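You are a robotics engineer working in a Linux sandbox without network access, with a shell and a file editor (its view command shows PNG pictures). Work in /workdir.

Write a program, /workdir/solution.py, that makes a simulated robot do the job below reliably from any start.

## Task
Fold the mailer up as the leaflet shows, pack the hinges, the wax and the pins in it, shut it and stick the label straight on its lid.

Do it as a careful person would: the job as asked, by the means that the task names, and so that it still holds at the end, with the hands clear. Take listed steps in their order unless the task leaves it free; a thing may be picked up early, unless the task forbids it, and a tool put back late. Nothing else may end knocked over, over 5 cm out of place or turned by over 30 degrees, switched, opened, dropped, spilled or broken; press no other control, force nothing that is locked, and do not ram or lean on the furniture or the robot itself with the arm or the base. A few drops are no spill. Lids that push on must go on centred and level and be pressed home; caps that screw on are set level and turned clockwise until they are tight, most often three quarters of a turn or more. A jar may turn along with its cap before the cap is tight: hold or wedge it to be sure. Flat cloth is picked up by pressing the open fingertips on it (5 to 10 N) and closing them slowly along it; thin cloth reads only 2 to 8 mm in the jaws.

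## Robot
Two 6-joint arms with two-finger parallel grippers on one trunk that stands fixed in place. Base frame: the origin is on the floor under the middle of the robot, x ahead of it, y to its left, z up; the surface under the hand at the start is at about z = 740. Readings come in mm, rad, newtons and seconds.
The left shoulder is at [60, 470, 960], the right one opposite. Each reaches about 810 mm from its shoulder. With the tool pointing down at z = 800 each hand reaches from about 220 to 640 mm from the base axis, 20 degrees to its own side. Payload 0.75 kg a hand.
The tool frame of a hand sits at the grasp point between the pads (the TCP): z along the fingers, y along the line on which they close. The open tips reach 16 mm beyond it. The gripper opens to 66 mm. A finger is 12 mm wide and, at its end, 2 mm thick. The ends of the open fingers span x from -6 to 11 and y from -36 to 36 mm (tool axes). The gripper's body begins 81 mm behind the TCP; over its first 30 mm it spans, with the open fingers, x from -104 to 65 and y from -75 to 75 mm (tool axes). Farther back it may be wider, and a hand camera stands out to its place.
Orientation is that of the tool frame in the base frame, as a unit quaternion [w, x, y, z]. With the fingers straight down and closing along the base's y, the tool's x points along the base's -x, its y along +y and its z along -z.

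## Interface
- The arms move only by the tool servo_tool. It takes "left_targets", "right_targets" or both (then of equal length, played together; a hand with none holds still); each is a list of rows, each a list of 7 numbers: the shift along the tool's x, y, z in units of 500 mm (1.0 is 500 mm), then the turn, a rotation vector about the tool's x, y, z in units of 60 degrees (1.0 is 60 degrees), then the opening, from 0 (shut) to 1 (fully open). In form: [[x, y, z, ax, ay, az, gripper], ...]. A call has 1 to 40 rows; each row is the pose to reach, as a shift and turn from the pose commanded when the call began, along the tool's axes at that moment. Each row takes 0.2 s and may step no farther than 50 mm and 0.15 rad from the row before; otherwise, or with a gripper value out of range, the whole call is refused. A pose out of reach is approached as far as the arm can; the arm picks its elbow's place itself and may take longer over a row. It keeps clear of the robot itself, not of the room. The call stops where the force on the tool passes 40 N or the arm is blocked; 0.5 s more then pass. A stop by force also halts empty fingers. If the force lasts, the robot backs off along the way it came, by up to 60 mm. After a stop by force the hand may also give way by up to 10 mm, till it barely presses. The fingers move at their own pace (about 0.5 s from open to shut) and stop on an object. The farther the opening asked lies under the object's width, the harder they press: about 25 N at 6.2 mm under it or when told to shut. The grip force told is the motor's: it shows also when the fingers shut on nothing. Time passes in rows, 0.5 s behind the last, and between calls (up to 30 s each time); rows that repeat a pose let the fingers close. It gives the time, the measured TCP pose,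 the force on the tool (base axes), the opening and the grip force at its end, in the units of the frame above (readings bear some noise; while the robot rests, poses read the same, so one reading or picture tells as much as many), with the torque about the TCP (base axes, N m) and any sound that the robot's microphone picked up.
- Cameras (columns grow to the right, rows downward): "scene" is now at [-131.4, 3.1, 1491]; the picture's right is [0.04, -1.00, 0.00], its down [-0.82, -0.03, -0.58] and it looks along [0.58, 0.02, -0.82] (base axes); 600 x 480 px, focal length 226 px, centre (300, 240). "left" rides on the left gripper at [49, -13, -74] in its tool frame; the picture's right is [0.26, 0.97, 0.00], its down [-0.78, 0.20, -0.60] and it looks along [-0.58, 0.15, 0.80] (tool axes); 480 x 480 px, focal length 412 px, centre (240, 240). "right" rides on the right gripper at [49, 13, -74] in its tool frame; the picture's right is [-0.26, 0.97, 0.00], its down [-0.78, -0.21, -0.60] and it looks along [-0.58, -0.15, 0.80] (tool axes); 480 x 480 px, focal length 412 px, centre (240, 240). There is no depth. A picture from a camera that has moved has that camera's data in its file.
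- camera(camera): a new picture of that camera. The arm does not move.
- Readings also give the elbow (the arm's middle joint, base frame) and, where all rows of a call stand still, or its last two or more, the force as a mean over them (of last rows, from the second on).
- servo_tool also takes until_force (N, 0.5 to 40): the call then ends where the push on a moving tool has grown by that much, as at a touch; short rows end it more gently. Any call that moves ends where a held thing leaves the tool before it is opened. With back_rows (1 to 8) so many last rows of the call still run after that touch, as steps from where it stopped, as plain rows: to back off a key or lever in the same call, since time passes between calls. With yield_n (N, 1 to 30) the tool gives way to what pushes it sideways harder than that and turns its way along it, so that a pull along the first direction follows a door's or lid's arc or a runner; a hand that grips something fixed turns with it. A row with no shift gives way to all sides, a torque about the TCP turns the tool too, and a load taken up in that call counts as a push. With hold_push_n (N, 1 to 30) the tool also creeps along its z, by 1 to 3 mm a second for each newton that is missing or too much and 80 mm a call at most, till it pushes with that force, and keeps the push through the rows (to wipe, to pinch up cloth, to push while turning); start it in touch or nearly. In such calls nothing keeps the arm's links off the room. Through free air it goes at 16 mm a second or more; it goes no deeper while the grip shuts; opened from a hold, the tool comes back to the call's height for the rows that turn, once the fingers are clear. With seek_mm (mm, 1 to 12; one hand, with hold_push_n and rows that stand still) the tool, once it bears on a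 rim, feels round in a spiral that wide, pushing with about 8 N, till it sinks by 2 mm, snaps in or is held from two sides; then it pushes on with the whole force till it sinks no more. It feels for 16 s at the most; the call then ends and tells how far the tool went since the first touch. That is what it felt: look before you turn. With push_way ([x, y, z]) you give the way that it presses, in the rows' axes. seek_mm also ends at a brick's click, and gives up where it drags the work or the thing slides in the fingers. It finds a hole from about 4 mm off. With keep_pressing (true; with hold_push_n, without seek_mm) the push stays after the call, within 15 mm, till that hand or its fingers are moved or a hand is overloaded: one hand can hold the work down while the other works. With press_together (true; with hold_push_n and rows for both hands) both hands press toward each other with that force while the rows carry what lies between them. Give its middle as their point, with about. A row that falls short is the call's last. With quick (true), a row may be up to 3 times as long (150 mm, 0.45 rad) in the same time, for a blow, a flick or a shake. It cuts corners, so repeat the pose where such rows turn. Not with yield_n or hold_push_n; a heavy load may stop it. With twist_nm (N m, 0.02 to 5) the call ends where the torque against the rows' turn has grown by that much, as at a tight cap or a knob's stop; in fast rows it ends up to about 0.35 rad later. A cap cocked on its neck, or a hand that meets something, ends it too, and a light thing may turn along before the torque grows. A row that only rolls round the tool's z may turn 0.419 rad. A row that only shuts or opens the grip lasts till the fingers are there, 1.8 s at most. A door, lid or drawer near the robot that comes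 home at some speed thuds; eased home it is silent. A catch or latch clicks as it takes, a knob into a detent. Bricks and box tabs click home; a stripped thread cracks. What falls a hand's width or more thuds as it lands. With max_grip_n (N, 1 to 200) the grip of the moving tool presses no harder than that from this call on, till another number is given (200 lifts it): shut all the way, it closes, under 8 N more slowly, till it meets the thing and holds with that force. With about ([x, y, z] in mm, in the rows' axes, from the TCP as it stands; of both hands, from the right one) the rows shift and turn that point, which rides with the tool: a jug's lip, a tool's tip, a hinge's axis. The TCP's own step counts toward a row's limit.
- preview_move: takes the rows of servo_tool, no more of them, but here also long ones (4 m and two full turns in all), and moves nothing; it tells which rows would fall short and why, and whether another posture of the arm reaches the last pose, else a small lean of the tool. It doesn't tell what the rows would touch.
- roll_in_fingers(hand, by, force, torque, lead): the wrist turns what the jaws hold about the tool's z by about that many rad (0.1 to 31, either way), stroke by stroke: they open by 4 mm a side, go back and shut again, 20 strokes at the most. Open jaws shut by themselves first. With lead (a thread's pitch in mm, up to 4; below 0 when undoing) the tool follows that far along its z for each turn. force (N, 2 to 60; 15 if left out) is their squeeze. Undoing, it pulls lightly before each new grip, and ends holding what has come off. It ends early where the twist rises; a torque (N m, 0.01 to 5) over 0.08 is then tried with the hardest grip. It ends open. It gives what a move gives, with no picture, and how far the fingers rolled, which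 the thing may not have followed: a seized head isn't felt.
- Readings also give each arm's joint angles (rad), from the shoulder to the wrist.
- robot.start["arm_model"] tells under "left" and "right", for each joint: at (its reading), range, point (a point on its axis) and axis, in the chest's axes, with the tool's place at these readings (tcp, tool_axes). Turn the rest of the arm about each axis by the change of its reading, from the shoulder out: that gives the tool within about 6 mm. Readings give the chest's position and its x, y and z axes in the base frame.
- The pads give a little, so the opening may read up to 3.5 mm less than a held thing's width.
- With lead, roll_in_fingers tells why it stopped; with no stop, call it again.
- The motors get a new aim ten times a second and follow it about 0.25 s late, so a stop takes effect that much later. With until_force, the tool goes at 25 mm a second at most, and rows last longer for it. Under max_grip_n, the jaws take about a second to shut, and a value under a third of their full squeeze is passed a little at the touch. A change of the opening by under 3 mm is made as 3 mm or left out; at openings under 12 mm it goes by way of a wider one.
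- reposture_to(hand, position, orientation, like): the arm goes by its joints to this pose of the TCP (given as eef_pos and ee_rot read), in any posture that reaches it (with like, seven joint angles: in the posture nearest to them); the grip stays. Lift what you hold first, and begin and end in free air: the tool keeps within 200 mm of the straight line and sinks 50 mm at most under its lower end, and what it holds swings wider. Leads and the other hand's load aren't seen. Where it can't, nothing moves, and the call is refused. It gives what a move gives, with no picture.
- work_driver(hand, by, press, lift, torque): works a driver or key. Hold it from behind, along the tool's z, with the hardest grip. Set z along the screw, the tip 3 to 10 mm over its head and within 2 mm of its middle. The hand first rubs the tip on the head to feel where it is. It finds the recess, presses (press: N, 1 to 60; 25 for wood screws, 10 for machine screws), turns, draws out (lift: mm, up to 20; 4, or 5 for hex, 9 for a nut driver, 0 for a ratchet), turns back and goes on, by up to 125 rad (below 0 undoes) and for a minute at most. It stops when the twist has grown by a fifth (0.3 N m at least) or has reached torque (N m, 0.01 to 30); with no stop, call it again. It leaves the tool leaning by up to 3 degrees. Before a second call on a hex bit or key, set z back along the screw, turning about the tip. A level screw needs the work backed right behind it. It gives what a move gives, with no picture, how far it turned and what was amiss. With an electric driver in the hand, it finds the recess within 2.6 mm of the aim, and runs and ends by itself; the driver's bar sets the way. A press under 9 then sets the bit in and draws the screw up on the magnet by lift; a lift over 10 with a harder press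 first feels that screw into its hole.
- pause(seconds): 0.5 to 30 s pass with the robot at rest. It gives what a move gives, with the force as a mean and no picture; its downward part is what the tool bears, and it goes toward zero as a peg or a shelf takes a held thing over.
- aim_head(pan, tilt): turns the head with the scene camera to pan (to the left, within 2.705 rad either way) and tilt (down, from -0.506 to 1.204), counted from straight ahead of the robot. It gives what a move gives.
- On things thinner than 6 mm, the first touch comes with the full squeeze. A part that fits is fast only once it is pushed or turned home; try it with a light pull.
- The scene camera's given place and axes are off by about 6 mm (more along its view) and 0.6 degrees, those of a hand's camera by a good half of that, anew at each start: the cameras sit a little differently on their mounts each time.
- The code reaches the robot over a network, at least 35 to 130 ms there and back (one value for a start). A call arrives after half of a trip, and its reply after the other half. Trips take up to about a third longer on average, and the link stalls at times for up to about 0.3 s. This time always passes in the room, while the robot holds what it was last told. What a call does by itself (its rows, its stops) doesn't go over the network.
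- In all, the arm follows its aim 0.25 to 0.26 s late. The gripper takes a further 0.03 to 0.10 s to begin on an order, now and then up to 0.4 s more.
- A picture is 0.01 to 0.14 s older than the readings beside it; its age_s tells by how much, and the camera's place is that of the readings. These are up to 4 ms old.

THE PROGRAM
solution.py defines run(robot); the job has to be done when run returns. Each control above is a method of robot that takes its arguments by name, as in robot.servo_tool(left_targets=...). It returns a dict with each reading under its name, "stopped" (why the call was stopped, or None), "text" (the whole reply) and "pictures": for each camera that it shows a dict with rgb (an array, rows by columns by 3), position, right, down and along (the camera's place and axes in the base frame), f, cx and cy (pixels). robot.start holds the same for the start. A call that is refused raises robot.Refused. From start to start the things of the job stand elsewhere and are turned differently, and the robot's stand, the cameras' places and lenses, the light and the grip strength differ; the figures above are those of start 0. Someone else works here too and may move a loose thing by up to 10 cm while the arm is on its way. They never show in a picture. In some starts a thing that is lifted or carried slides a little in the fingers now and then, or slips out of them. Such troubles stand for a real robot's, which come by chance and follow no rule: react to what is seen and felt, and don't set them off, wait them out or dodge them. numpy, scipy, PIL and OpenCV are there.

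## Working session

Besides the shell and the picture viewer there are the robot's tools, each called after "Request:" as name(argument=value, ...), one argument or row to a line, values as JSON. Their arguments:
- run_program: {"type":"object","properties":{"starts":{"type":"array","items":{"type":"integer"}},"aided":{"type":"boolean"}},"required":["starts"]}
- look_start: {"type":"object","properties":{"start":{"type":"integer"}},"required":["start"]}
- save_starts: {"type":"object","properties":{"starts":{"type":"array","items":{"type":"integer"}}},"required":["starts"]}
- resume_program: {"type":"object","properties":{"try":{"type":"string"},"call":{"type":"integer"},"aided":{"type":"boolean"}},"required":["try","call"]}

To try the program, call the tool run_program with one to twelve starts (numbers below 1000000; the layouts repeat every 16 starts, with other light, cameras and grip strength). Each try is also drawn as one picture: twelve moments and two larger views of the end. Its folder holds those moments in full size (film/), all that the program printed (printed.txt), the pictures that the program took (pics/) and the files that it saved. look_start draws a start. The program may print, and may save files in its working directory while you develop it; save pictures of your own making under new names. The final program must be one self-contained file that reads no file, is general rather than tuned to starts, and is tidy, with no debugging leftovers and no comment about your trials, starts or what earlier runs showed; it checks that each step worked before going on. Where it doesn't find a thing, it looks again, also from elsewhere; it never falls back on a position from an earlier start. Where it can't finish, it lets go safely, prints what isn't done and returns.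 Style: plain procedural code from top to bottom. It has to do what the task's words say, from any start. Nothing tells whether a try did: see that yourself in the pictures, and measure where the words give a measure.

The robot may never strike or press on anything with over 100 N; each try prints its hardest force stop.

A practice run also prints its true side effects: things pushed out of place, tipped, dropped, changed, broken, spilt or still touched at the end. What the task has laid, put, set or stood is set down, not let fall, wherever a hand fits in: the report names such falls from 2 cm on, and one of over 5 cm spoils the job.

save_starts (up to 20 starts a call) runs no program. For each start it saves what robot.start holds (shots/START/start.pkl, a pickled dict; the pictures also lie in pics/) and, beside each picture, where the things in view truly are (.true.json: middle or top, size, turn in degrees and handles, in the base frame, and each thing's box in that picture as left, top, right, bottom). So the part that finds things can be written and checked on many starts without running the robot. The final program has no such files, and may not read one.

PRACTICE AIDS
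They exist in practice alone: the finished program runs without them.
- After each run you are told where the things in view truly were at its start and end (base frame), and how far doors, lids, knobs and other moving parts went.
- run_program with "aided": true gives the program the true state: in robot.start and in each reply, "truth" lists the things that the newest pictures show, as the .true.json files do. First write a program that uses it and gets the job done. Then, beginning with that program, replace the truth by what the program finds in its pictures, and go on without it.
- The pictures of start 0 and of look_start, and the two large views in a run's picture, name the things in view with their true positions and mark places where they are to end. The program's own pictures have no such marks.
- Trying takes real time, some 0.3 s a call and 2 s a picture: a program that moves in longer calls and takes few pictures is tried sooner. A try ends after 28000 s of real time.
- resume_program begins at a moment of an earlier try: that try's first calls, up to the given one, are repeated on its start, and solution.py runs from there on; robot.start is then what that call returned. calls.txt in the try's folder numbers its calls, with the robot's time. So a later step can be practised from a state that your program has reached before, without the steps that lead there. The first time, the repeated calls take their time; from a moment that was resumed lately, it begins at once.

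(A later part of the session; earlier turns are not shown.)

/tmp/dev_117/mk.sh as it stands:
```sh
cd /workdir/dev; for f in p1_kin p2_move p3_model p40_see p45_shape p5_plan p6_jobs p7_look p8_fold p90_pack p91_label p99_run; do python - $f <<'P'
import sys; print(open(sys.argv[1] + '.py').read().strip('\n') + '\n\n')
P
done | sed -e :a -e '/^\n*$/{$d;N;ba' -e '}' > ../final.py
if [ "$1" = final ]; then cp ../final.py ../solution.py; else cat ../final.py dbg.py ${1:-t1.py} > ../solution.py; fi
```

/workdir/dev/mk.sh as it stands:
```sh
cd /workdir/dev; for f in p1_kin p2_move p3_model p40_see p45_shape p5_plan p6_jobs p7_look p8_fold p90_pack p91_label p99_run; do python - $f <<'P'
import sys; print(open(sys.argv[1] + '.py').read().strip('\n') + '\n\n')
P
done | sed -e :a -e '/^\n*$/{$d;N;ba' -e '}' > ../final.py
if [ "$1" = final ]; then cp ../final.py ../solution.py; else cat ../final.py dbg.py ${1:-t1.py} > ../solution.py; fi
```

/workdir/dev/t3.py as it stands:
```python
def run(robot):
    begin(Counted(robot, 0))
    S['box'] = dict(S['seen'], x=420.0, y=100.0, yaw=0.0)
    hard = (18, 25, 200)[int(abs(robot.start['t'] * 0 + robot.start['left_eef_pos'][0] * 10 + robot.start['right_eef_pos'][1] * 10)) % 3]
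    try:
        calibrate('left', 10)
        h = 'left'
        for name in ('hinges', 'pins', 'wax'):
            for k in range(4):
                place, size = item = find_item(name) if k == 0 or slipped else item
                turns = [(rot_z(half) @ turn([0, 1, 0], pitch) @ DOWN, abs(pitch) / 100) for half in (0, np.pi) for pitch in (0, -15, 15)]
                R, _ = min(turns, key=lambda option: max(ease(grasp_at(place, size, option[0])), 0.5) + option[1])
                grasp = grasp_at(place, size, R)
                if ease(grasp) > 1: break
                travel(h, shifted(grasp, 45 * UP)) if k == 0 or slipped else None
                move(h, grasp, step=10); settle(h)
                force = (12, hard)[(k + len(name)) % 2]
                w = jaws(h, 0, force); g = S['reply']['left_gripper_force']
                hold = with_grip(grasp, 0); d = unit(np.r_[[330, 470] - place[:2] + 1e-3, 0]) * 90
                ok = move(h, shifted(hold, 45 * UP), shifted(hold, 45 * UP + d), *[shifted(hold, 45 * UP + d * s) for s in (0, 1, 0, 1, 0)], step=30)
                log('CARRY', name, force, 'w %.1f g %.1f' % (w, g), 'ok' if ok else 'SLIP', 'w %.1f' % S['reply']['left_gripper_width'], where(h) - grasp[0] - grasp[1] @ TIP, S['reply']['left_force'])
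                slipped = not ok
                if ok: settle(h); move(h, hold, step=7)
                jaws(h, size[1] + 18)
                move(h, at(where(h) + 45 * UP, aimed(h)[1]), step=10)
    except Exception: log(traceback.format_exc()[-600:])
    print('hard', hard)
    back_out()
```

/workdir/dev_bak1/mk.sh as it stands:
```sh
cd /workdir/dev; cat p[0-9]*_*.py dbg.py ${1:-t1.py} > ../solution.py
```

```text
truly, at the end (base frame, mm): mailer middle [345.0, 48.0, 741.0], turned -8.0 degrees; hinges middle [341.0, 455.0, 753.0], turned 104.0 degrees; mailer inside top [345.0, 52.0, 743.0], turned -8.0 degrees; wax middle [566.0, 404.0, 750.0], turned 119.0 degrees; pins middle [239.0, 336.0, 752.0], turned 27.0 degrees; label middle [502.0, -200.0, 815.0], turned -127.0 degrees; mailer tuck flap middle [380.0, 283.0, 741.0], turned to -0.0 degrees (shut 90.0, open 0.0); mailer left lid wing middle [263.0, 224.0, 741.0], turned to 0.0 degrees (shut 90.0, open 0.0)
truly, parts that move: mailer front wall turns from 90 (shut) to 0 (open) degrees: 0 at the start, 0 to 0 on the way, 0 at the end; mailer left front ear turns from 90 (shut) to 0 (open) degrees: -0 at the start, -0 to -0 on the way, -0 at the end; mailer left outer wall turns from 90 (shut) to 0 (open) degrees: -0 at the start, -0 to -0 on the way, -0 at the end; mailer back wall turns from 90 (shut) to 0 (open) degrees: -0 at the start, -0 to -0 on the way, -0 at the end; mailer left back ear turns from 90 (shut) to 0 (open) degrees: 0 at the start, 0 to 0 on the way, 0 at the end; mailer right front ear turns from 90 (shut) to 0 (open) degrees: -0 at the start, -0 to -0 on the way, -0 at the end; mailer right outer wall turns from 90 (shut) to 0 (open) degrees: -0 at the start, -0 to -0 on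 the way, -0 at the end; mailer lid turns from 90 (shut) to 0 (open) degrees: -0 at the start, -0 to -0 on the way, -0 at the end
hard 18

start 45: the program ran to its end; ended at 97 s after 32 calls; force stops 0; side effects: none; picture: runs/120_start45/film.png
truly, at the start (base frame, mm): mailer middle [341.0, 107.0, 741.0], turned -65.0 degrees; hinges middle [354.0, 450.0, 753.0], turned 46.0 degrees; mailer inside top [345.0, 109.0, 743.0], turned -65.0 degrees; wax middle [355.0, 365.0, 750.0], turned 8.0 degrees; pins middle [570.0, 394.0, 752.0], turned -27.0 degrees; label middle [341.0, -252.0, 815.0], turned -78.0 degrees; mailer right front ear middle [318.0, -34.0, 741.0], turned to -0.0 degrees (shut 90.0, open 0.0); mailer front wall middle [267.0, 73.0, 741.0], turned to 0.0 degrees (shut 90.0, open 0.0); mailer right outer wall middle [394.0, -7.0, 741.0], turned to -0.0 degrees (shut 90.0, open 0.0); mailer right wall top middle [407.0, -35.0, 741.0], turned to 0.0 degrees (shut 90.0, open 0.0); mailer right inner wall middle [419.0, -63.0, 741.0], turned to 0.0 degrees (shut 90.0, open 0.0); mailer right back ear middle [463.0, 33.0, 741.0], turned to 0.0 degrees (shut 90.0, open 0.0); mailer back wall middle [415.0, 141.0, 741.0], turned to -0.0 degrees (shut 90.0, open 0.0); mailer left front ear middle [219.0, 181.0, 741.0], turned to -0.0 degrees (shut 90.0, open 0.0); mailer left lid wing middle [444.0, 272.0, 741.0], turned to 0.0 degrees (shut 90.0, open 0.0); mailer left back ear middle [364.0, 248.0, 741.0], turned to 0.0 degrees (shut 90.0, open 0.0)
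truly, at the end (base frame, mm): mailer middle [341.0, 107.0, 741.0], turned -65.0 degrees; hinges middle [354.0, 450.0, 753.0], turned 46.0 degrees; mailer inside top [345.0, 109.0, 743.0], turned -65.0 degrees; wax middle [355.0, 365.0, 750.0], turned 8.0 degrees; pins middle [570.0, 394.0, 752.0], turned -27.0 degrees; label middle [341.0, -252.0, 815.0], turned -78.0 degrees; mailer left inner wall middle [263.0, 277.0, 741.0], turned to 0.0 degrees (shut 90.0, open 0.0); mailer left wall top middle [275.0, 250.0, 741.0], turned to 0.0 degrees (shut 90.0, open 0.0); label feeder middle [388.0, -242.0, 777.0], turned -78.0 degrees; mailer left outer wall middle [288.0, 222.0, 741.0], turned to -0.0 degrees (shut 90.0, open 0.0); mailer left back ear middle [364.0, 248.0, 741.0], turned to 0.0 degrees (shut 90.0, open 0.0); cubby divider middle [380.0, -759.0, 778.0], turned 0.0 degrees; mailer left lid wing middle [444.0, 272.0, 741.0], turned to 0.0 degrees (shut 90.0, open 0.0); mailer left front ear middle [219.0, 181.0, 741.0], turned to -0.0 degrees (shut 90.0, open 0.0)
truly, parts that move: mailer right front ear turns from 90 (shut) to 0 (open) degrees: -0 at the start, -0 to -0 on the way, -0 at the end; mailer front wall turns from 90 (shut) to 0 (open) degrees: 0 at the start, 0 to 0 on the way, 0 at the end; mailer right outer wall turns from 90 (shut) to 0 (open) degrees: -0 at the start, -0 to -0 on the way, -0 at the end; mailer right wall top turns from 90 (shut) to 0 (open) degrees: 0 at the start, 0 to 0 on the way, 0 at the end; mailer right inner wall turns from 90 (shut) to 0 (open) degrees: 0 at the start, 0 to 0 on the way, 0 at the end; mailer right back ear turns from 90 (shut) to 0 (open) degrees: 0 at the start, 0 to 0 on the way, 0 at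 the end; mailer back wall turns from 90 (shut) to 0 (open) degrees: -0 at the start, -0 to -0 on the way, -0 at the end; mailer left front ear turns from 90 (shut) to 0 (open) degrees: -0 at the start, -0 to -0 on the way, -0 at the end
hard 18

start 38: the program ran to its end; ended at 95 s after 31 calls; force stops 0; side effects: none; picture: runs/120_start38/film.png
truly, at the start (base frame, mm): mailer middle [355.0, 154.0, 741.0], turned -102.0 degrees; hinges middle [371.0, 436.0, 753.0], turned -55.0 degrees; mailer inside top [359.0, 153.0, 743.0], turned -102.0 degrees; wax middle [602.0, 279.0, 750.0], turned -65.0 degrees; pins middle [589.0, 411.0, 752.0], turned -58.0 degrees; label middle [395.0, -213.0, 815.0], turned -122.0 degrees; mailer right front ear middle [252.0, 55.0, 741.0], turned to -0.0 degrees (shut 90.0, open 0.0); mailer right outer wall middle [329.0, 31.0, 741.0], turned to -0.0 degrees (shut 90.0, open 0.0); mailer right wall top middle [323.0, 1.0, 741.0], turned to 0.0 degrees (shut 90.0, open 0.0); mailer right inner wall middle [317.0, -29.0, 741.0], turned to 0.0 degrees (shut 90.0, open 0.0); mailer right back ear middle [409.0, 22.0, 741.0], turned to 0.0 degrees (shut 90.0, open 0.0); mailer front wall middle [276.0, 171.0, 741.0], turned to 0.0 degrees (shut 90.0, open 0.0); mailer back wall middle [435.0, 137.0, 741.0], turned to -0.0 degrees (shut 90.0, open 0.0); mailer right lid wing middle [492.0, 16.0, 741.0], turned to 0.0 degrees (shut 90.0, open 0.0); mailer lid middle [513.0, 121.0, 741.0], turned to -0.0 degrees (shut 90.0, open 0.0); mailer left front ear middle [301.0, 287.0, 741.0], turned to -0.0 degrees (shut 90.0, open 0.0)
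truly, at the end (base frame, mm): mailer middle [355.0, 154.0, 741.0], turned -102.0 degrees; hinges middle [371.0, 436.0, 753.0], turned -55.0 degrees; mailer inside top [359.0, 153.0, 743.0], turned -102.0 degrees; wax middle [602.0, 279.0, 750.0], turned -65.0 degrees; pins middle [589.0, 411.0, 752.0], turned -58.0 degrees; label middle [395.0, -213.0, 815.0], turned -122.0 degrees; mailer left front ear middle [301.0, 287.0, 741.0], turned to -0.0 degrees (shut 90.0, open 0.0); mailer left inner wall middle [394.0, 337.0, 741.0], turned to 0.0 degrees (shut 90.0, open 0.0); mailer left wall top middle [388.0, 308.0, 741.0], turned to 0.0 degrees (shut 90.0, open 0.0); mailer left outer wall middle [381.0, 278.0, 741.0], turned to -0.0 degrees (shut 90.0, open 0.0); label feeder middle [435.0, -239.0, 777.0], turned -122.0 degrees
truly, parts that move: mailer right front ear turns from 90 (shut) to 0 (open) degrees: -0 at the start, -0 to -0 on the way, -0 at the end; mailer right outer wall turns from 90 (shut) to 0 (open) degrees: -0 at the start, -0 to -0 on the way, -0 at the end; mailer right wall top turns from 90 (shut) to 0 (open) degrees: 0 at the start, 0 to 0 on the way, 0 at the end; mailer right inner wall turns from 90 (shut) to 0 (open) degrees: 0 at the start, 0 to 0 on the way, 0 at the end; mailer right back ear turns from 90 (shut) to 0 (open) degrees: 0 at the start, 0 to 0 on the way, 0 at the end; mailer front wall turns from 90 (shut) to 0 (open) degrees: 0 at the start, 0 to 0 on the way, 0 at the end; mailer back wall turns from 90 (shut) to 0 (open) degrees: -0 at the start, -0 to -0 on the way, -0 at the end; mailer right lid wing turns from 90 (shut) to 0 (open) degrees: 0 at the start, 0 to 0 on the way, 0 at the end
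hard 200

start 36: the program ran to its end; ended at 96 s after 31 calls; force stops 0; side effects: none; picture: runs/120_start36/film.png
truly, at the start (base frame, mm): mailer middle [399.0, -9.0, 741.0], turned -4.0 degrees; hinges middle [354.0, 420.0, 753.0], turned -125.0 degrees; mailer inside top [400.0, -5.0, 743.0], turned -4.0 degrees; wax middle [537.0, 419.0, 750.0], turned 21.0 degrees; pins middle [606.0, 245.0, 752.0], turned -73.0 degrees; label middle [392.0, -232.0, 815.0], turned -113.0 degrees; mailer tuck flap middle [416.0, 228.0, 741.0], turned to -0.0 degrees (shut 90.0, open 0.0); mailer left front ear middle [276.0, -81.0, 741.0], turned to -0.0 degrees (shut 90.0, open 0.0); mailer left outer wall middle [274.0, 0.0, 741.0], turned to -0.0 degrees (shut 90.0, open 0.0); mailer left wall top middle [243.0, 2.0, 741.0], turned to 0.0 degrees (shut 90.0, open 0.0); mailer left inner wall middle [213.0, 4.0, 741.0], turned to 0.0 degrees (shut 90.0, open 0.0); mailer front wall middle [394.0, -90.0, 741.0], turned to 0.0 degrees (shut 90.0, open 0.0); mailer left back ear middle [287.0, 79.0, 741.0], turned to 0.0 degrees (shut 90.0, open 0.0); mailer lid middle [411.0, 152.0, 741.0], turned to -0.0 degrees (shut 90.0, open 0.0); mailer left lid wing middle [304.0, 160.0, 741.0], turned to 0.0 degrees (shut 90.0, open 0.0); mailer back wall middle [405.0, 73.0, 741.0], turned to -0.0 degrees (shut 90.0, open 0.0)
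truly, at the end (base frame, mm): mailer middle [399.0, -9.0, 741.0], turned -4.0 degrees; hinges middle [354.0, 420.0, 753.0], turned -125.0 degrees; mailer inside top [400.0, -5.0, 743.0], turned -4.0 degrees; wax middle [537.0, 419.0, 750.0], turned 21.0 degrees; pins middle [606.0, 245.0, 752.0], turned -73.0 degrees; label middle [392.0, -232.0, 815.0], turned -113.0 degrees; label feeder middle [436.0, -251.0, 777.0], turned -113.0 degrees
truly, parts that move: mailer tuck flap turns from 90 (shut) to 0 (open) degrees: -0 at the start, -0 to -0 on the way, -0 at the end; mailer left front ear turns from 90 (shut) to 0 (open) degrees: -0 at the start, -0 to -0 on the way, -0 at the end; mailer left outer wall turns from 90 (shut) to 0 (open) degrees: -0 at the start, -0 to -0 on the way, -0 at the end; mailer left wall top turns from 90 (shut) to 0 (open) degrees: 0 at the start, 0 to 0 on the way, 0 at the end; mailer left inner wall turns from 90 (shut) to 0 (open) degrees: 0 at the start, 0 to 0 on the way, 0 at the end; mailer front wall turns from 90 (shut) to 0 (open) degrees: 0 at the start, 0 to 0 on the way, 0 at the end; mailer left back ear turns from 90 (shut) to 0 (open) degrees: 0 at the start, 0 to 0 on the way, 0 at the end; mailer lid turns from 90 (shut) to 0 (open) degrees: -0 at the start, -0 to -0 on the way, -0 at the end
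hard 25

start 9: the program ran to its end; ended at 101 s after 32 calls; force stops 0; side effects: none; picture: runs/120_start9/film.png
truly, at the start (base frame, mm): mailer middle [417.0, 105.0, 741.0], turned 42.0 degrees; hinges middle [267.0, 508.0, 753.0], turned 62.0 degrees; mailer inside top [415.0, 108.0, 743.0], turned 42.0 degrees; wax middle [584.0, 463.0, 750.0], turned -83.0 degrees; pins middle [488.0, 398.0, 752.0], turned 18.0 degrees; label middle [400.0, -210.0, 815.0], turned -74.0 degrees; mailer left outer wall middle [324.0, 20.0, 741.0], turned to -0.0 degrees (shut 90.0, open 0.0); mailer left wall top middle [302.0, -1.0, 741.0], turned to 0.0 degrees (shut 90.0, open 0.0); mailer left back ear middle [276.0, 84.0, 741.0], turned to 0.0 degrees (shut 90.0, open 0.0); mailer left inner wall middle [279.0, -21.0, 741.0], turned to 0.0 degrees (shut 90.0, open 0.0); mailer left front ear middle [384.0, -34.0, 741.0], turned to -0.0 degrees (shut 90.0, open 0.0); mailer left lid wing middle [229.0, 153.0, 741.0], turned to 0.0 degrees (shut 90.0, open 0.0); mailer back wall middle [362.0, 165.0, 741.0], turned to -0.0 degrees (shut 90.0, open 0.0); mailer front wall middle [472.0, 45.0, 741.0], turned to 0.0 degrees (shut 90.0, open 0.0); mailer lid middle [309.0, 224.0, 741.0], turned to -0.0 degrees (shut 90.0, open 0.0); mailer right lid wing middle [387.0, 297.0, 741.0], turned to 0.0 degrees (shut 90.0, open 0.0)
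truly, at the end (base frame, mm): mailer middle [417.0, 105.0, 741.0], turned 42.0 degrees; hinges middle [267.0, 508.0, 753.0], turned 62.0 degrees; mailer inside top [415.0, 108.0, 743.0], turned 42.0 degrees; wax middle [584.0, 463.0, 750.0], turned -83.0 degrees; pins middle [488.0, 398.0, 752.0], turned 18.0 degrees; label middle [400.0, -210.0, 815.0], turned -74.0 degrees; mailer tuck flap middle [257.0, 281.0, 741.0], turned to -0.0 degrees (shut 90.0, open 0.0); cubby divider middle [380.0, -709.0, 778.0], turned 0.0 degrees; mailer right lid wing middle [387.0, 297.0, 741.0], turned to 0.0 degrees (shut 90.0, open 0.0); mailer lid middle [309.0, 224.0, 741.0], turned to -0.0 degrees (shut 90.0, open 0.0); cubby divider middle [380.0, -751.0, 778.0], turned 0.0 degrees; divider block middle [380.0, -730.0, 751.0], turned -90.0 degrees
truly, parts that move: mailer left outer wall turns from 90 (shut) to 0 (open) degrees: -0 at the start, -0 to -0 on the way, -0 at the end; mailer left wall top turns from 90 (shut) to 0 (open) degrees: 0 at the start, 0 to 0 on the way, 0 at the end; mailer left back ear turns from 90 (shut) to 0 (open) degrees: 0 at the start, 0 to 0 on the way, 0 at the end; mailer left inner wall turns from 90 (shut) to 0 (open) degrees: 0 at the start, 0 to 0 on the way, 0 at the end; mailer left front ear turns from 90 (shut) to 0 (open) degrees: -0 at the start, -0 to -0 on the way, -0 at the end; mailer left lid wing turns from 90 (shut) to 0 (open) degrees: 0 at the start, 0 to 0 on the way, 0 at the end; mailer back wall turns from 90 (shut) to 0 (open) degrees: -0 at the start, -0 to -0 on the way, -0 at the end; mailer front wall turns from 90 (shut) to 0 (open) degrees: 0 at the start, 0 to 0 on the way, 0 at the end
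hard 200

start 44: the program ran to its end; ended at 97 s after 32 calls; force stops 0; side effects: none; picture: runs/120_start44/film.png
truly, at the start (base frame, mm): mailer middle [303.0, 180.0, 741.0], turned -70.0 degrees; hinges middle [406.0, 556.0, 753.0], turned -86.0 degrees; mailer inside top [307.0, 181.0, 743.0], turned -70.0 degrees; wax middle [459.0, 424.0, 750.0], turned -47.0 degrees; pins middle [563.0, 310.0, 752.0], turned -68.0 degrees; label middle [464.0, -219.0, 815.0], turned -118.0 degrees; mailer right front ear middle [268.0, 41.0, 741.0], turned to -0.0 degrees (shut 90.0, open 0.0); mailer right wall top middle [356.0, 32.0, 741.0], turned to 0.0 degrees (shut 90.0, open 0.0); mailer right inner wall middle [366.0, 4.0, 741.0], turned to 0.0 degrees (shut 90.0, open 0.0); mailer right outer wall middle [346.0, 61.0, 741.0], turned to -0.0 degrees (shut 90.0, open 0.0); mailer left back ear middle [338.0, 318.0, 741.0], turned to 0.0 degrees (shut 90.0, open 0.0); mailer right back ear middle [418.0, 95.0, 741.0], turned to 0.0 degrees (shut 90.0, open 0.0); mailer front wall middle [226.0, 152.0, 741.0], turned to 0.0 degrees (shut 90.0, open 0.0); mailer left lid wing middle [419.0, 335.0, 741.0], turned to 0.0 degrees (shut 90.0, open 0.0); mailer left inner wall middle [240.0, 356.0, 741.0], turned to 0.0 degrees (shut 90.0, open 0.0); mailer left wall top middle [250.0, 327.0, 741.0], turned to 0.0 degrees (shut 90.0, open 0.0)
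truly, at the end (base frame, mm): mailer middle [303.0, 180.0, 741.0], turned -70.0 degrees; hinges middle [406.0, 556.0, 753.0], turned -86.0 degrees; mailer inside top [307.0, 181.0, 743.0], turned -70.0 degrees; wax middle [459.0, 424.0, 750.0], turned -47.0 degrees; pins middle [563.0, 310.0, 752.0], turned -68.0 degrees; label middle [464.0, -219.0, 815.0], turned -118.0 degrees; mailer left inner wall middle [240.0, 356.0, 741.0], turned to 0.0 degrees (shut 90.0, open 0.0); mailer left wall top middle [250.0, 327.0, 741.0], turned to 0.0 degrees (shut 90.0, open 0.0); mailer left outer wall middle [260.0, 298.0, 741.0], turned to -0.0 degrees (shut 90.0, open 0.0); mailer left back ear middle [338.0, 318.0, 741.0], turned to 0.0 degrees (shut 90.0, open 0.0); mailer left front ear middle [187.0, 264.0, 741.0], turned to -0.0 degrees (shut 90.0, open 0.0); mailer left lid wing middle [419.0, 335.0, 741.0], turned to 0.0 degrees (shut 90.0, open 0.0); cubby divider middle [380.0, -759.0, 778.0], turned 0.0 degrees
truly, parts that move: mailer right front ear turns from 90 (shut) to 0 (open) degrees: -0 at the start, -0 to -0 on the way, -0 at the end; mailer right wall top turns from 90 (shut) to 0 (open) degrees: 0 at the start, 0 to 0 on the way, 0 at the end; mailer right inner wall turns from 90 (shut) to 0 (open) degrees: 0 at the start, 0 to 0 on the way, 0 at the end; mailer right outer wall turns from 90 (shut) to 0 (open) degrees: -0 at the start, -0 to -0 on the way, -0 at the end; mailer left back ear turns from 90 (shut) to 0 (open) degrees: 0 at the start, 0 to 0 on the way, 0 at the end; mailer right back ear turns from 90 (shut) to 0 (open) degrees: 0 at the start, 0 to 0 on the way, 0 at the end; mailer front wall turns from 90 (shut) to 0 (open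) degrees: 0 at the start, 0 to 0 on the way, 0 at the end; mailer left lid wing turns from 90 (shut) to 0 (open) degrees: 0 at the start, 0 to 0 on the way, 0 at the end
hard 200

start 60: the program ran to its end; ended at 97 s after 33 calls; force stops 0; side effects: none; picture: runs/120_start60/film.png
truly, at the start (base frame, mm): mailer middle [303.0, 180.0, 741.0], turned -70.0 degrees; hinges middle [406.0, 556.0, 753.0], turned -86.0 degrees; mailer inside top [307.0, 181.0, 743.0], turned -70.0 degrees; wax middle [459.0, 424.0, 750.0], turned -47.0 degrees; pins middle [563.0, 310.0, 752.0], turned -68.0 degrees; label middle [464.0, -220.0, 815.0], turned -118.0 degrees; mailer right front ear middle [268.0, 41.0, 741.0], turned to -0.0 degrees (shut 90.0, open 0.0); mailer right outer wall middle [346.0, 61.0, 741.0], turned to -0.0 degrees (shut 90.0, open 0.0); mailer right wall top middle [356.0, 32.0, 741.0], turned to 0.0 degrees (shut 90.0, open 0.0); mailer right inner wall middle [366.0, 4.0, 741.0], turned to 0.0 degrees (shut 90.0, open 0.0); mailer front wall middle [227.0, 152.0, 741.0], turned to 0.0 degrees (shut 90.0, open 0.0); mailer right back ear middle [418.0, 95.0, 741.0], turned to 0.0 degrees (shut 90.0, open 0.0); mailer back wall middle [380.0, 207.0, 741.0], turned to -0.0 degrees (shut 90.0, open 0.0); mailer left back ear middle [338.0, 318.0, 741.0], turned to 0.0 degrees (shut 90.0, open 0.0); mailer left inner wall middle [240.0, 356.0, 741.0], turned to 0.0 degrees (shut 90.0, open 0.0); mailer left lid wing middle [420.0, 335.0, 741.0], turned to 0.0 degrees (shut 90.0, open 0.0)
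truly, at the end (base frame, mm): mailer middle [303.0, 180.0, 741.0], turned -70.0 degrees; hinges middle [406.0, 556.0, 753.0], turned -86.0 degrees; mailer inside top [307.0, 181.0, 743.0], turned -70.0 degrees; wax middle [459.0, 424.0, 750.0], turned -47.0 degrees; pins middle [563.0, 310.0, 752.0], turned -68.0 degrees; label middle [464.0, -220.0, 815.0], turned -118.0 degrees; mailer left inner wall middle [240.0, 356.0, 741.0], turned to 0.0 degrees (shut 90.0, open 0.0); mailer left wall top middle [250.0, 327.0, 741.0], turned to 0.0 degrees (shut 90.0, open 0.0); mailer left outer wall middle [260.0, 298.0, 741.0], turned to -0.0 degrees (shut 90.0, open 0.0); mailer left back ear middle [338.0, 318.0, 741.0], turned to 0.0 degrees (shut 90.0, open 0.0); mailer left front ear middle [187.0, 264.0, 741.0], turned to -0.0 degrees (shut 90.0, open 0.0); mailer left lid wing middle [420.0, 335.0, 741.0], turned to 0.0 degrees (shut 90.0, open 0.0); cubby divider middle [380.0, -759.0, 778.0], turned 0.0 degrees
truly, parts that move: mailer right front ear turns from 90 (shut) to 0 (open) degrees: -0 at the start, -0 to -0 on the way, -0 at the end; mailer right outer wall turns from 90 (shut) to 0 (open) degrees: -0 at the start, -0 to -0 on the way, -0 at the end; mailer right wall top turns from 90 (shut) to 0 (open) degrees: 0 at the start, 0 to 0 on the way, 0 at the end; mailer right inner wall turns from 90 (shut) to 0 (open) degrees: 0 at the start, 0 to 0 on the way, 0 at the end; mailer front wall turns from 90 (shut) to 0 (open) degrees: 0 at the start, 0 to 0 on the way, 0 at the end; mailer right back ear turns from 90 (shut) to 0 (open) degrees: 0 at the start, 0 to 0 on the way, 0 at the end; mailer back wall turns from 90 (shut) to 0 (open) degrees: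 -0 at the start, -0 to -0 on the way, -0 at the end; mailer left back ear turns from 90 (shut) to 0 (open) degrees: 0 at the start, 0 to 0 on the way, 0 at the end
hard 200

start 61: the program ran to its end; ended at 101 s after 33 calls; force stops 0; side effects: none; picture: runs/120_start61/film.png
truly, at the start (base frame, mm): mailer middle [341.0, 107.0, 741.0], turned -65.0 degrees; hinges middle [354.0, 450.0, 753.0], turned 46.0 degrees; mailer inside top [345.0, 109.0, 743.0], turned -65.0 degrees; wax middle [355.0, 365.0, 750.0], turned 8.0 degrees; pins middle [569.0, 394.0, 752.0], turned -27.0 degrees; label middle [341.0, -252.0, 815.0], turned -78.0 degrees; mailer front wall middle [267.0, 73.0, 741.0], turned to 0.0 degrees (shut 90.0, open 0.0); mailer right front ear middle [318.0, -34.0, 741.0], turned to -0.0 degrees (shut 90.0, open 0.0); mailer right outer wall middle [394.0, -7.0, 741.0], turned to -0.0 degrees (shut 90.0, open 0.0); mailer right wall top middle [407.0, -35.0, 741.0], turned to 0.0 degrees (shut 90.0, open 0.0); mailer right inner wall middle [419.0, -63.0, 741.0], turned to 0.0 degrees (shut 90.0, open 0.0); mailer left front ear middle [219.0, 181.0, 741.0], turned to -0.0 degrees (shut 90.0, open 0.0); mailer back wall middle [415.0, 141.0, 741.0], turned to -0.0 degrees (shut 90.0, open 0.0); mailer right back ear middle [463.0, 33.0, 741.0], turned to 0.0 degrees (shut 90.0, open 0.0); mailer left outer wall middle [288.0, 222.0, 741.0], turned to -0.0 degrees (shut 90.0, open 0.0); mailer left wall top middle [275.0, 250.0, 741.0], turned to 0.0 degrees (shut 90.0, open 0.0)
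truly, at the end (base frame, mm): mailer middle [341.0, 107.0, 741.0], turned -65.0 degrees; hinges middle [354.0, 450.0, 753.0], turned 46.0 degrees; mailer inside top [345.0, 109.0, 743.0], turned -65.0 degrees; wax middle [355.0, 365.0, 750.0], turned 8.0 degrees; pins middle [569.0, 394.0, 752.0], turned -27.0 degrees; label middle [341.0, -252.0, 815.0], turned -78.0 degrees; mailer left inner wall middle [263.0, 277.0, 741.0], turned to 0.0 degrees (shut 90.0, open 0.0); mailer left wall top middle [275.0, 250.0, 741.0], turned to 0.0 degrees (shut 90.0, open 0.0); label feeder middle [388.0, -242.0, 777.0], turned -78.0 degrees; mailer left outer wall middle [288.0, 222.0, 741.0], turned to -0.0 degrees (shut 90.0, open 0.0); mailer left back ear middle [364.0, 248.0, 741.0], turned to 0.0 degrees (shut 90.0, open 0.0); cubby divider middle [380.0, -759.0, 778.0], turned 0.0 degrees; mailer left lid wing middle [444.0, 272.0, 741.0], turned to 0.0 degrees (shut 90.0, open 0.0); mailer left front ear middle [219.0, 181.0, 741.0], turned to -0.0 degrees (shut 90.0, open 0.0)
truly, parts that move: mailer front wall turns from 90 (shut) to 0 (open) degrees: 0 at the start, 0 to 0 on the way, 0 at the end; mailer right front ear turns from 90 (shut) to 0 (open) degrees: -0 at the start, -0 to -0 on the way, -0 at the end; mailer right outer wall turns from 90 (shut) to 0 (open) degrees: -0 at the start, -0 to -0 on the way, -0 at the end; mailer right wall top turns from 90 (shut) to 0 (open) degrees: 0 at the start, 0 to 0 on the way, 0 at the end; mailer right inner wall turns from 90 (shut) to 0 (open) degrees: 0 at the start, 0 to 0 on the way, 0 at the end; mailer left front ear turns from 90 (shut) to 0 (open) degrees: -0 at the start, -0 to -0 on the way, -0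 at the end; mailer back wall turns from 90 (shut) to 0 (open) degrees: -0 at the start, -0 to -0 on the way, -0 at the end; mailer right back ear turns from 90 (shut) to 0 (open) degrees: 0 at the start, 0 to 0 on the way, 0 at the end
hard 18

start 62: the program ran to its end; ended at 99 s after 32 calls; force stops 0; side effects: none; picture: runs/120_start62/film.png
truly, at the start (base frame, mm): mailer middle [289.0, 159.0, 741.0], turned -90.0 degrees; hinges middle [263.0, 447.0, 753.0], turned -173.0 degrees; mailer inside top [293.0, 159.0, 743.0], turned -90.0 degrees; wax middle [607.0, 330.0, 750.0], turned 83.0 degrees; pins middle [437.0, 402.0, 752.0], turned -27.0 degrees; label middle [507.0, -191.0, 815.0], turned -53.0 degrees; mailer right outer wall middle [288.0, 33.0, 741.0], turned to -0.0 degrees (shut 90.0, open 0.0); mailer right wall top middle [287.0, 2.0, 741.0], turned to 0.0 degrees (shut 90.0, open 0.0); mailer right inner wall middle [287.0, -29.0, 741.0], turned to 0.0 degrees (shut 90.0, open 0.0); mailer right front ear middle [207.0, 41.0, 741.0], turned to -0.0 degrees (shut 90.0, open 0.0); mailer right back ear middle [368.0, 40.0, 741.0], turned to 0.0 degrees (shut 90.0, open 0.0); mailer front wall middle [207.0, 159.0, 741.0], turned to 0.0 degrees (shut 90.0, open 0.0); mailer back wall middle [370.0, 158.0, 741.0], turned to -0.0 degrees (shut 90.0, open 0.0); mailer right lid wing middle [450.0, 50.0, 741.0], turned to 0.0 degrees (shut 90.0, open 0.0); mailer lid middle [450.0, 157.0, 741.0], turned to -0.0 degrees (shut 90.0, open 0.0); mailer left outer wall middle [290.0, 285.0, 741.0], turned to -0.0 degrees (shut 90.0, open 0.0)
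truly, at the end (base frame, mm): mailer middle [289.0, 159.0, 741.0], turned -90.0 degrees; hinges middle [263.0, 447.0, 753.0], turned -173.0 degrees; mailer inside top [293.0, 159.0, 743.0], turned -90.0 degrees; wax middle [607.0, 330.0, 750.0], turned 83.0 degrees; pins middle [437.0, 402.0, 752.0], turned -27.0 degrees; label middle [507.0, -191.0, 815.0], turned -53.0 degrees; mailer left inner wall middle [290.0, 346.0, 741.0], turned to 0.0 degrees (shut 90.0, open 0.0); mailer left wall top middle [290.0, 316.0, 741.0], turned to 0.0 degrees (shut 90.0, open 0.0); mailer left outer wall middle [290.0, 285.0, 741.0], turned to -0.0 degrees (shut 90.0, open 0.0); mailer left front ear middle [209.0, 278.0, 741.0], turned to -0.0 degrees (shut 90.0, open 0.0); cubby divider middle [380.0, -709.0, 778.0], turned 0.0 degrees; mailer left back ear middle [370.0, 277.0, 741.0], turned to 0.0 degrees (shut 90.0, open 0.0); cubby divider middle [380.0, -751.0, 778.0], turned 0.0 degrees; divider block middle [380.0, -730.0, 751.0], turned -90.0 degrees
truly, parts that move: mailer right outer wall turns from 90 (shut) to 0 (open) degrees: -0 at the start, -0 to -0 on the way, -0 at the end; mailer right wall top turns from 90 (shut) to 0 (open) degrees: 0 at the start, 0 to 0 on the way, 0 at the end; mailer right inner wall turns from 90 (shut) to 0 (open) degrees: 0 at the start, 0 to 0 on the way, 0 at the end; mailer right front ear turns from 90 (shut) to 0 (open) degrees: -0 at the start, -0 to -0 on the way, -0 at the end; mailer right back ear turns from 90 (shut) to 0 (open) degrees: 0 at the start, 0 to 0 on the way, 0 at the end; mailer front wall turns from 90 (shut) to 0 (open) degrees: 0 at the start, 0 to 0 on the way, 0 at the end; mailer back wall turns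 from 90 (shut) to 0 (open) degrees: -0 at the start, -0 to -0 on the way, -0 at the end; mailer right lid wing turns from 90 (shut) to 0 (open) degrees: 0 at the start, 0 to 0 on the way, 0 at the end
hard 25
```

```bash
cd /workdir; tail -12 runs/120_start49/log.txt | cut -c1-200
```

```text
   0  CALIBRATE left t=0
  32  Traceback (most recent call last):
  File "solution.py", line 2430, in run
    calibrate('left', 10)
    ~~~~~~~~~^^^^^^^^^^^^
  File "solution.py", line 2323, in g
    if after: after(r, *a, **k)
              ~~~~~^^^^^^^^^^^^
TypeError: <lambda>() takes 2 positional arguments but 3 were given

  32  BACK_OUT t=92
```

```bash
cd /workdir; sed -i "s/calibrate('left', 10)/calibrate('left')/; s/for k in range(4):/for k in range(6):/" dev/t3.py; sh dev/mk.sh t3.py; python - <<'P'
import re
s=open('/workdir/solution.py').read(); compile(s,'s','exec'); print('ok')
P
```

```text
ok
```

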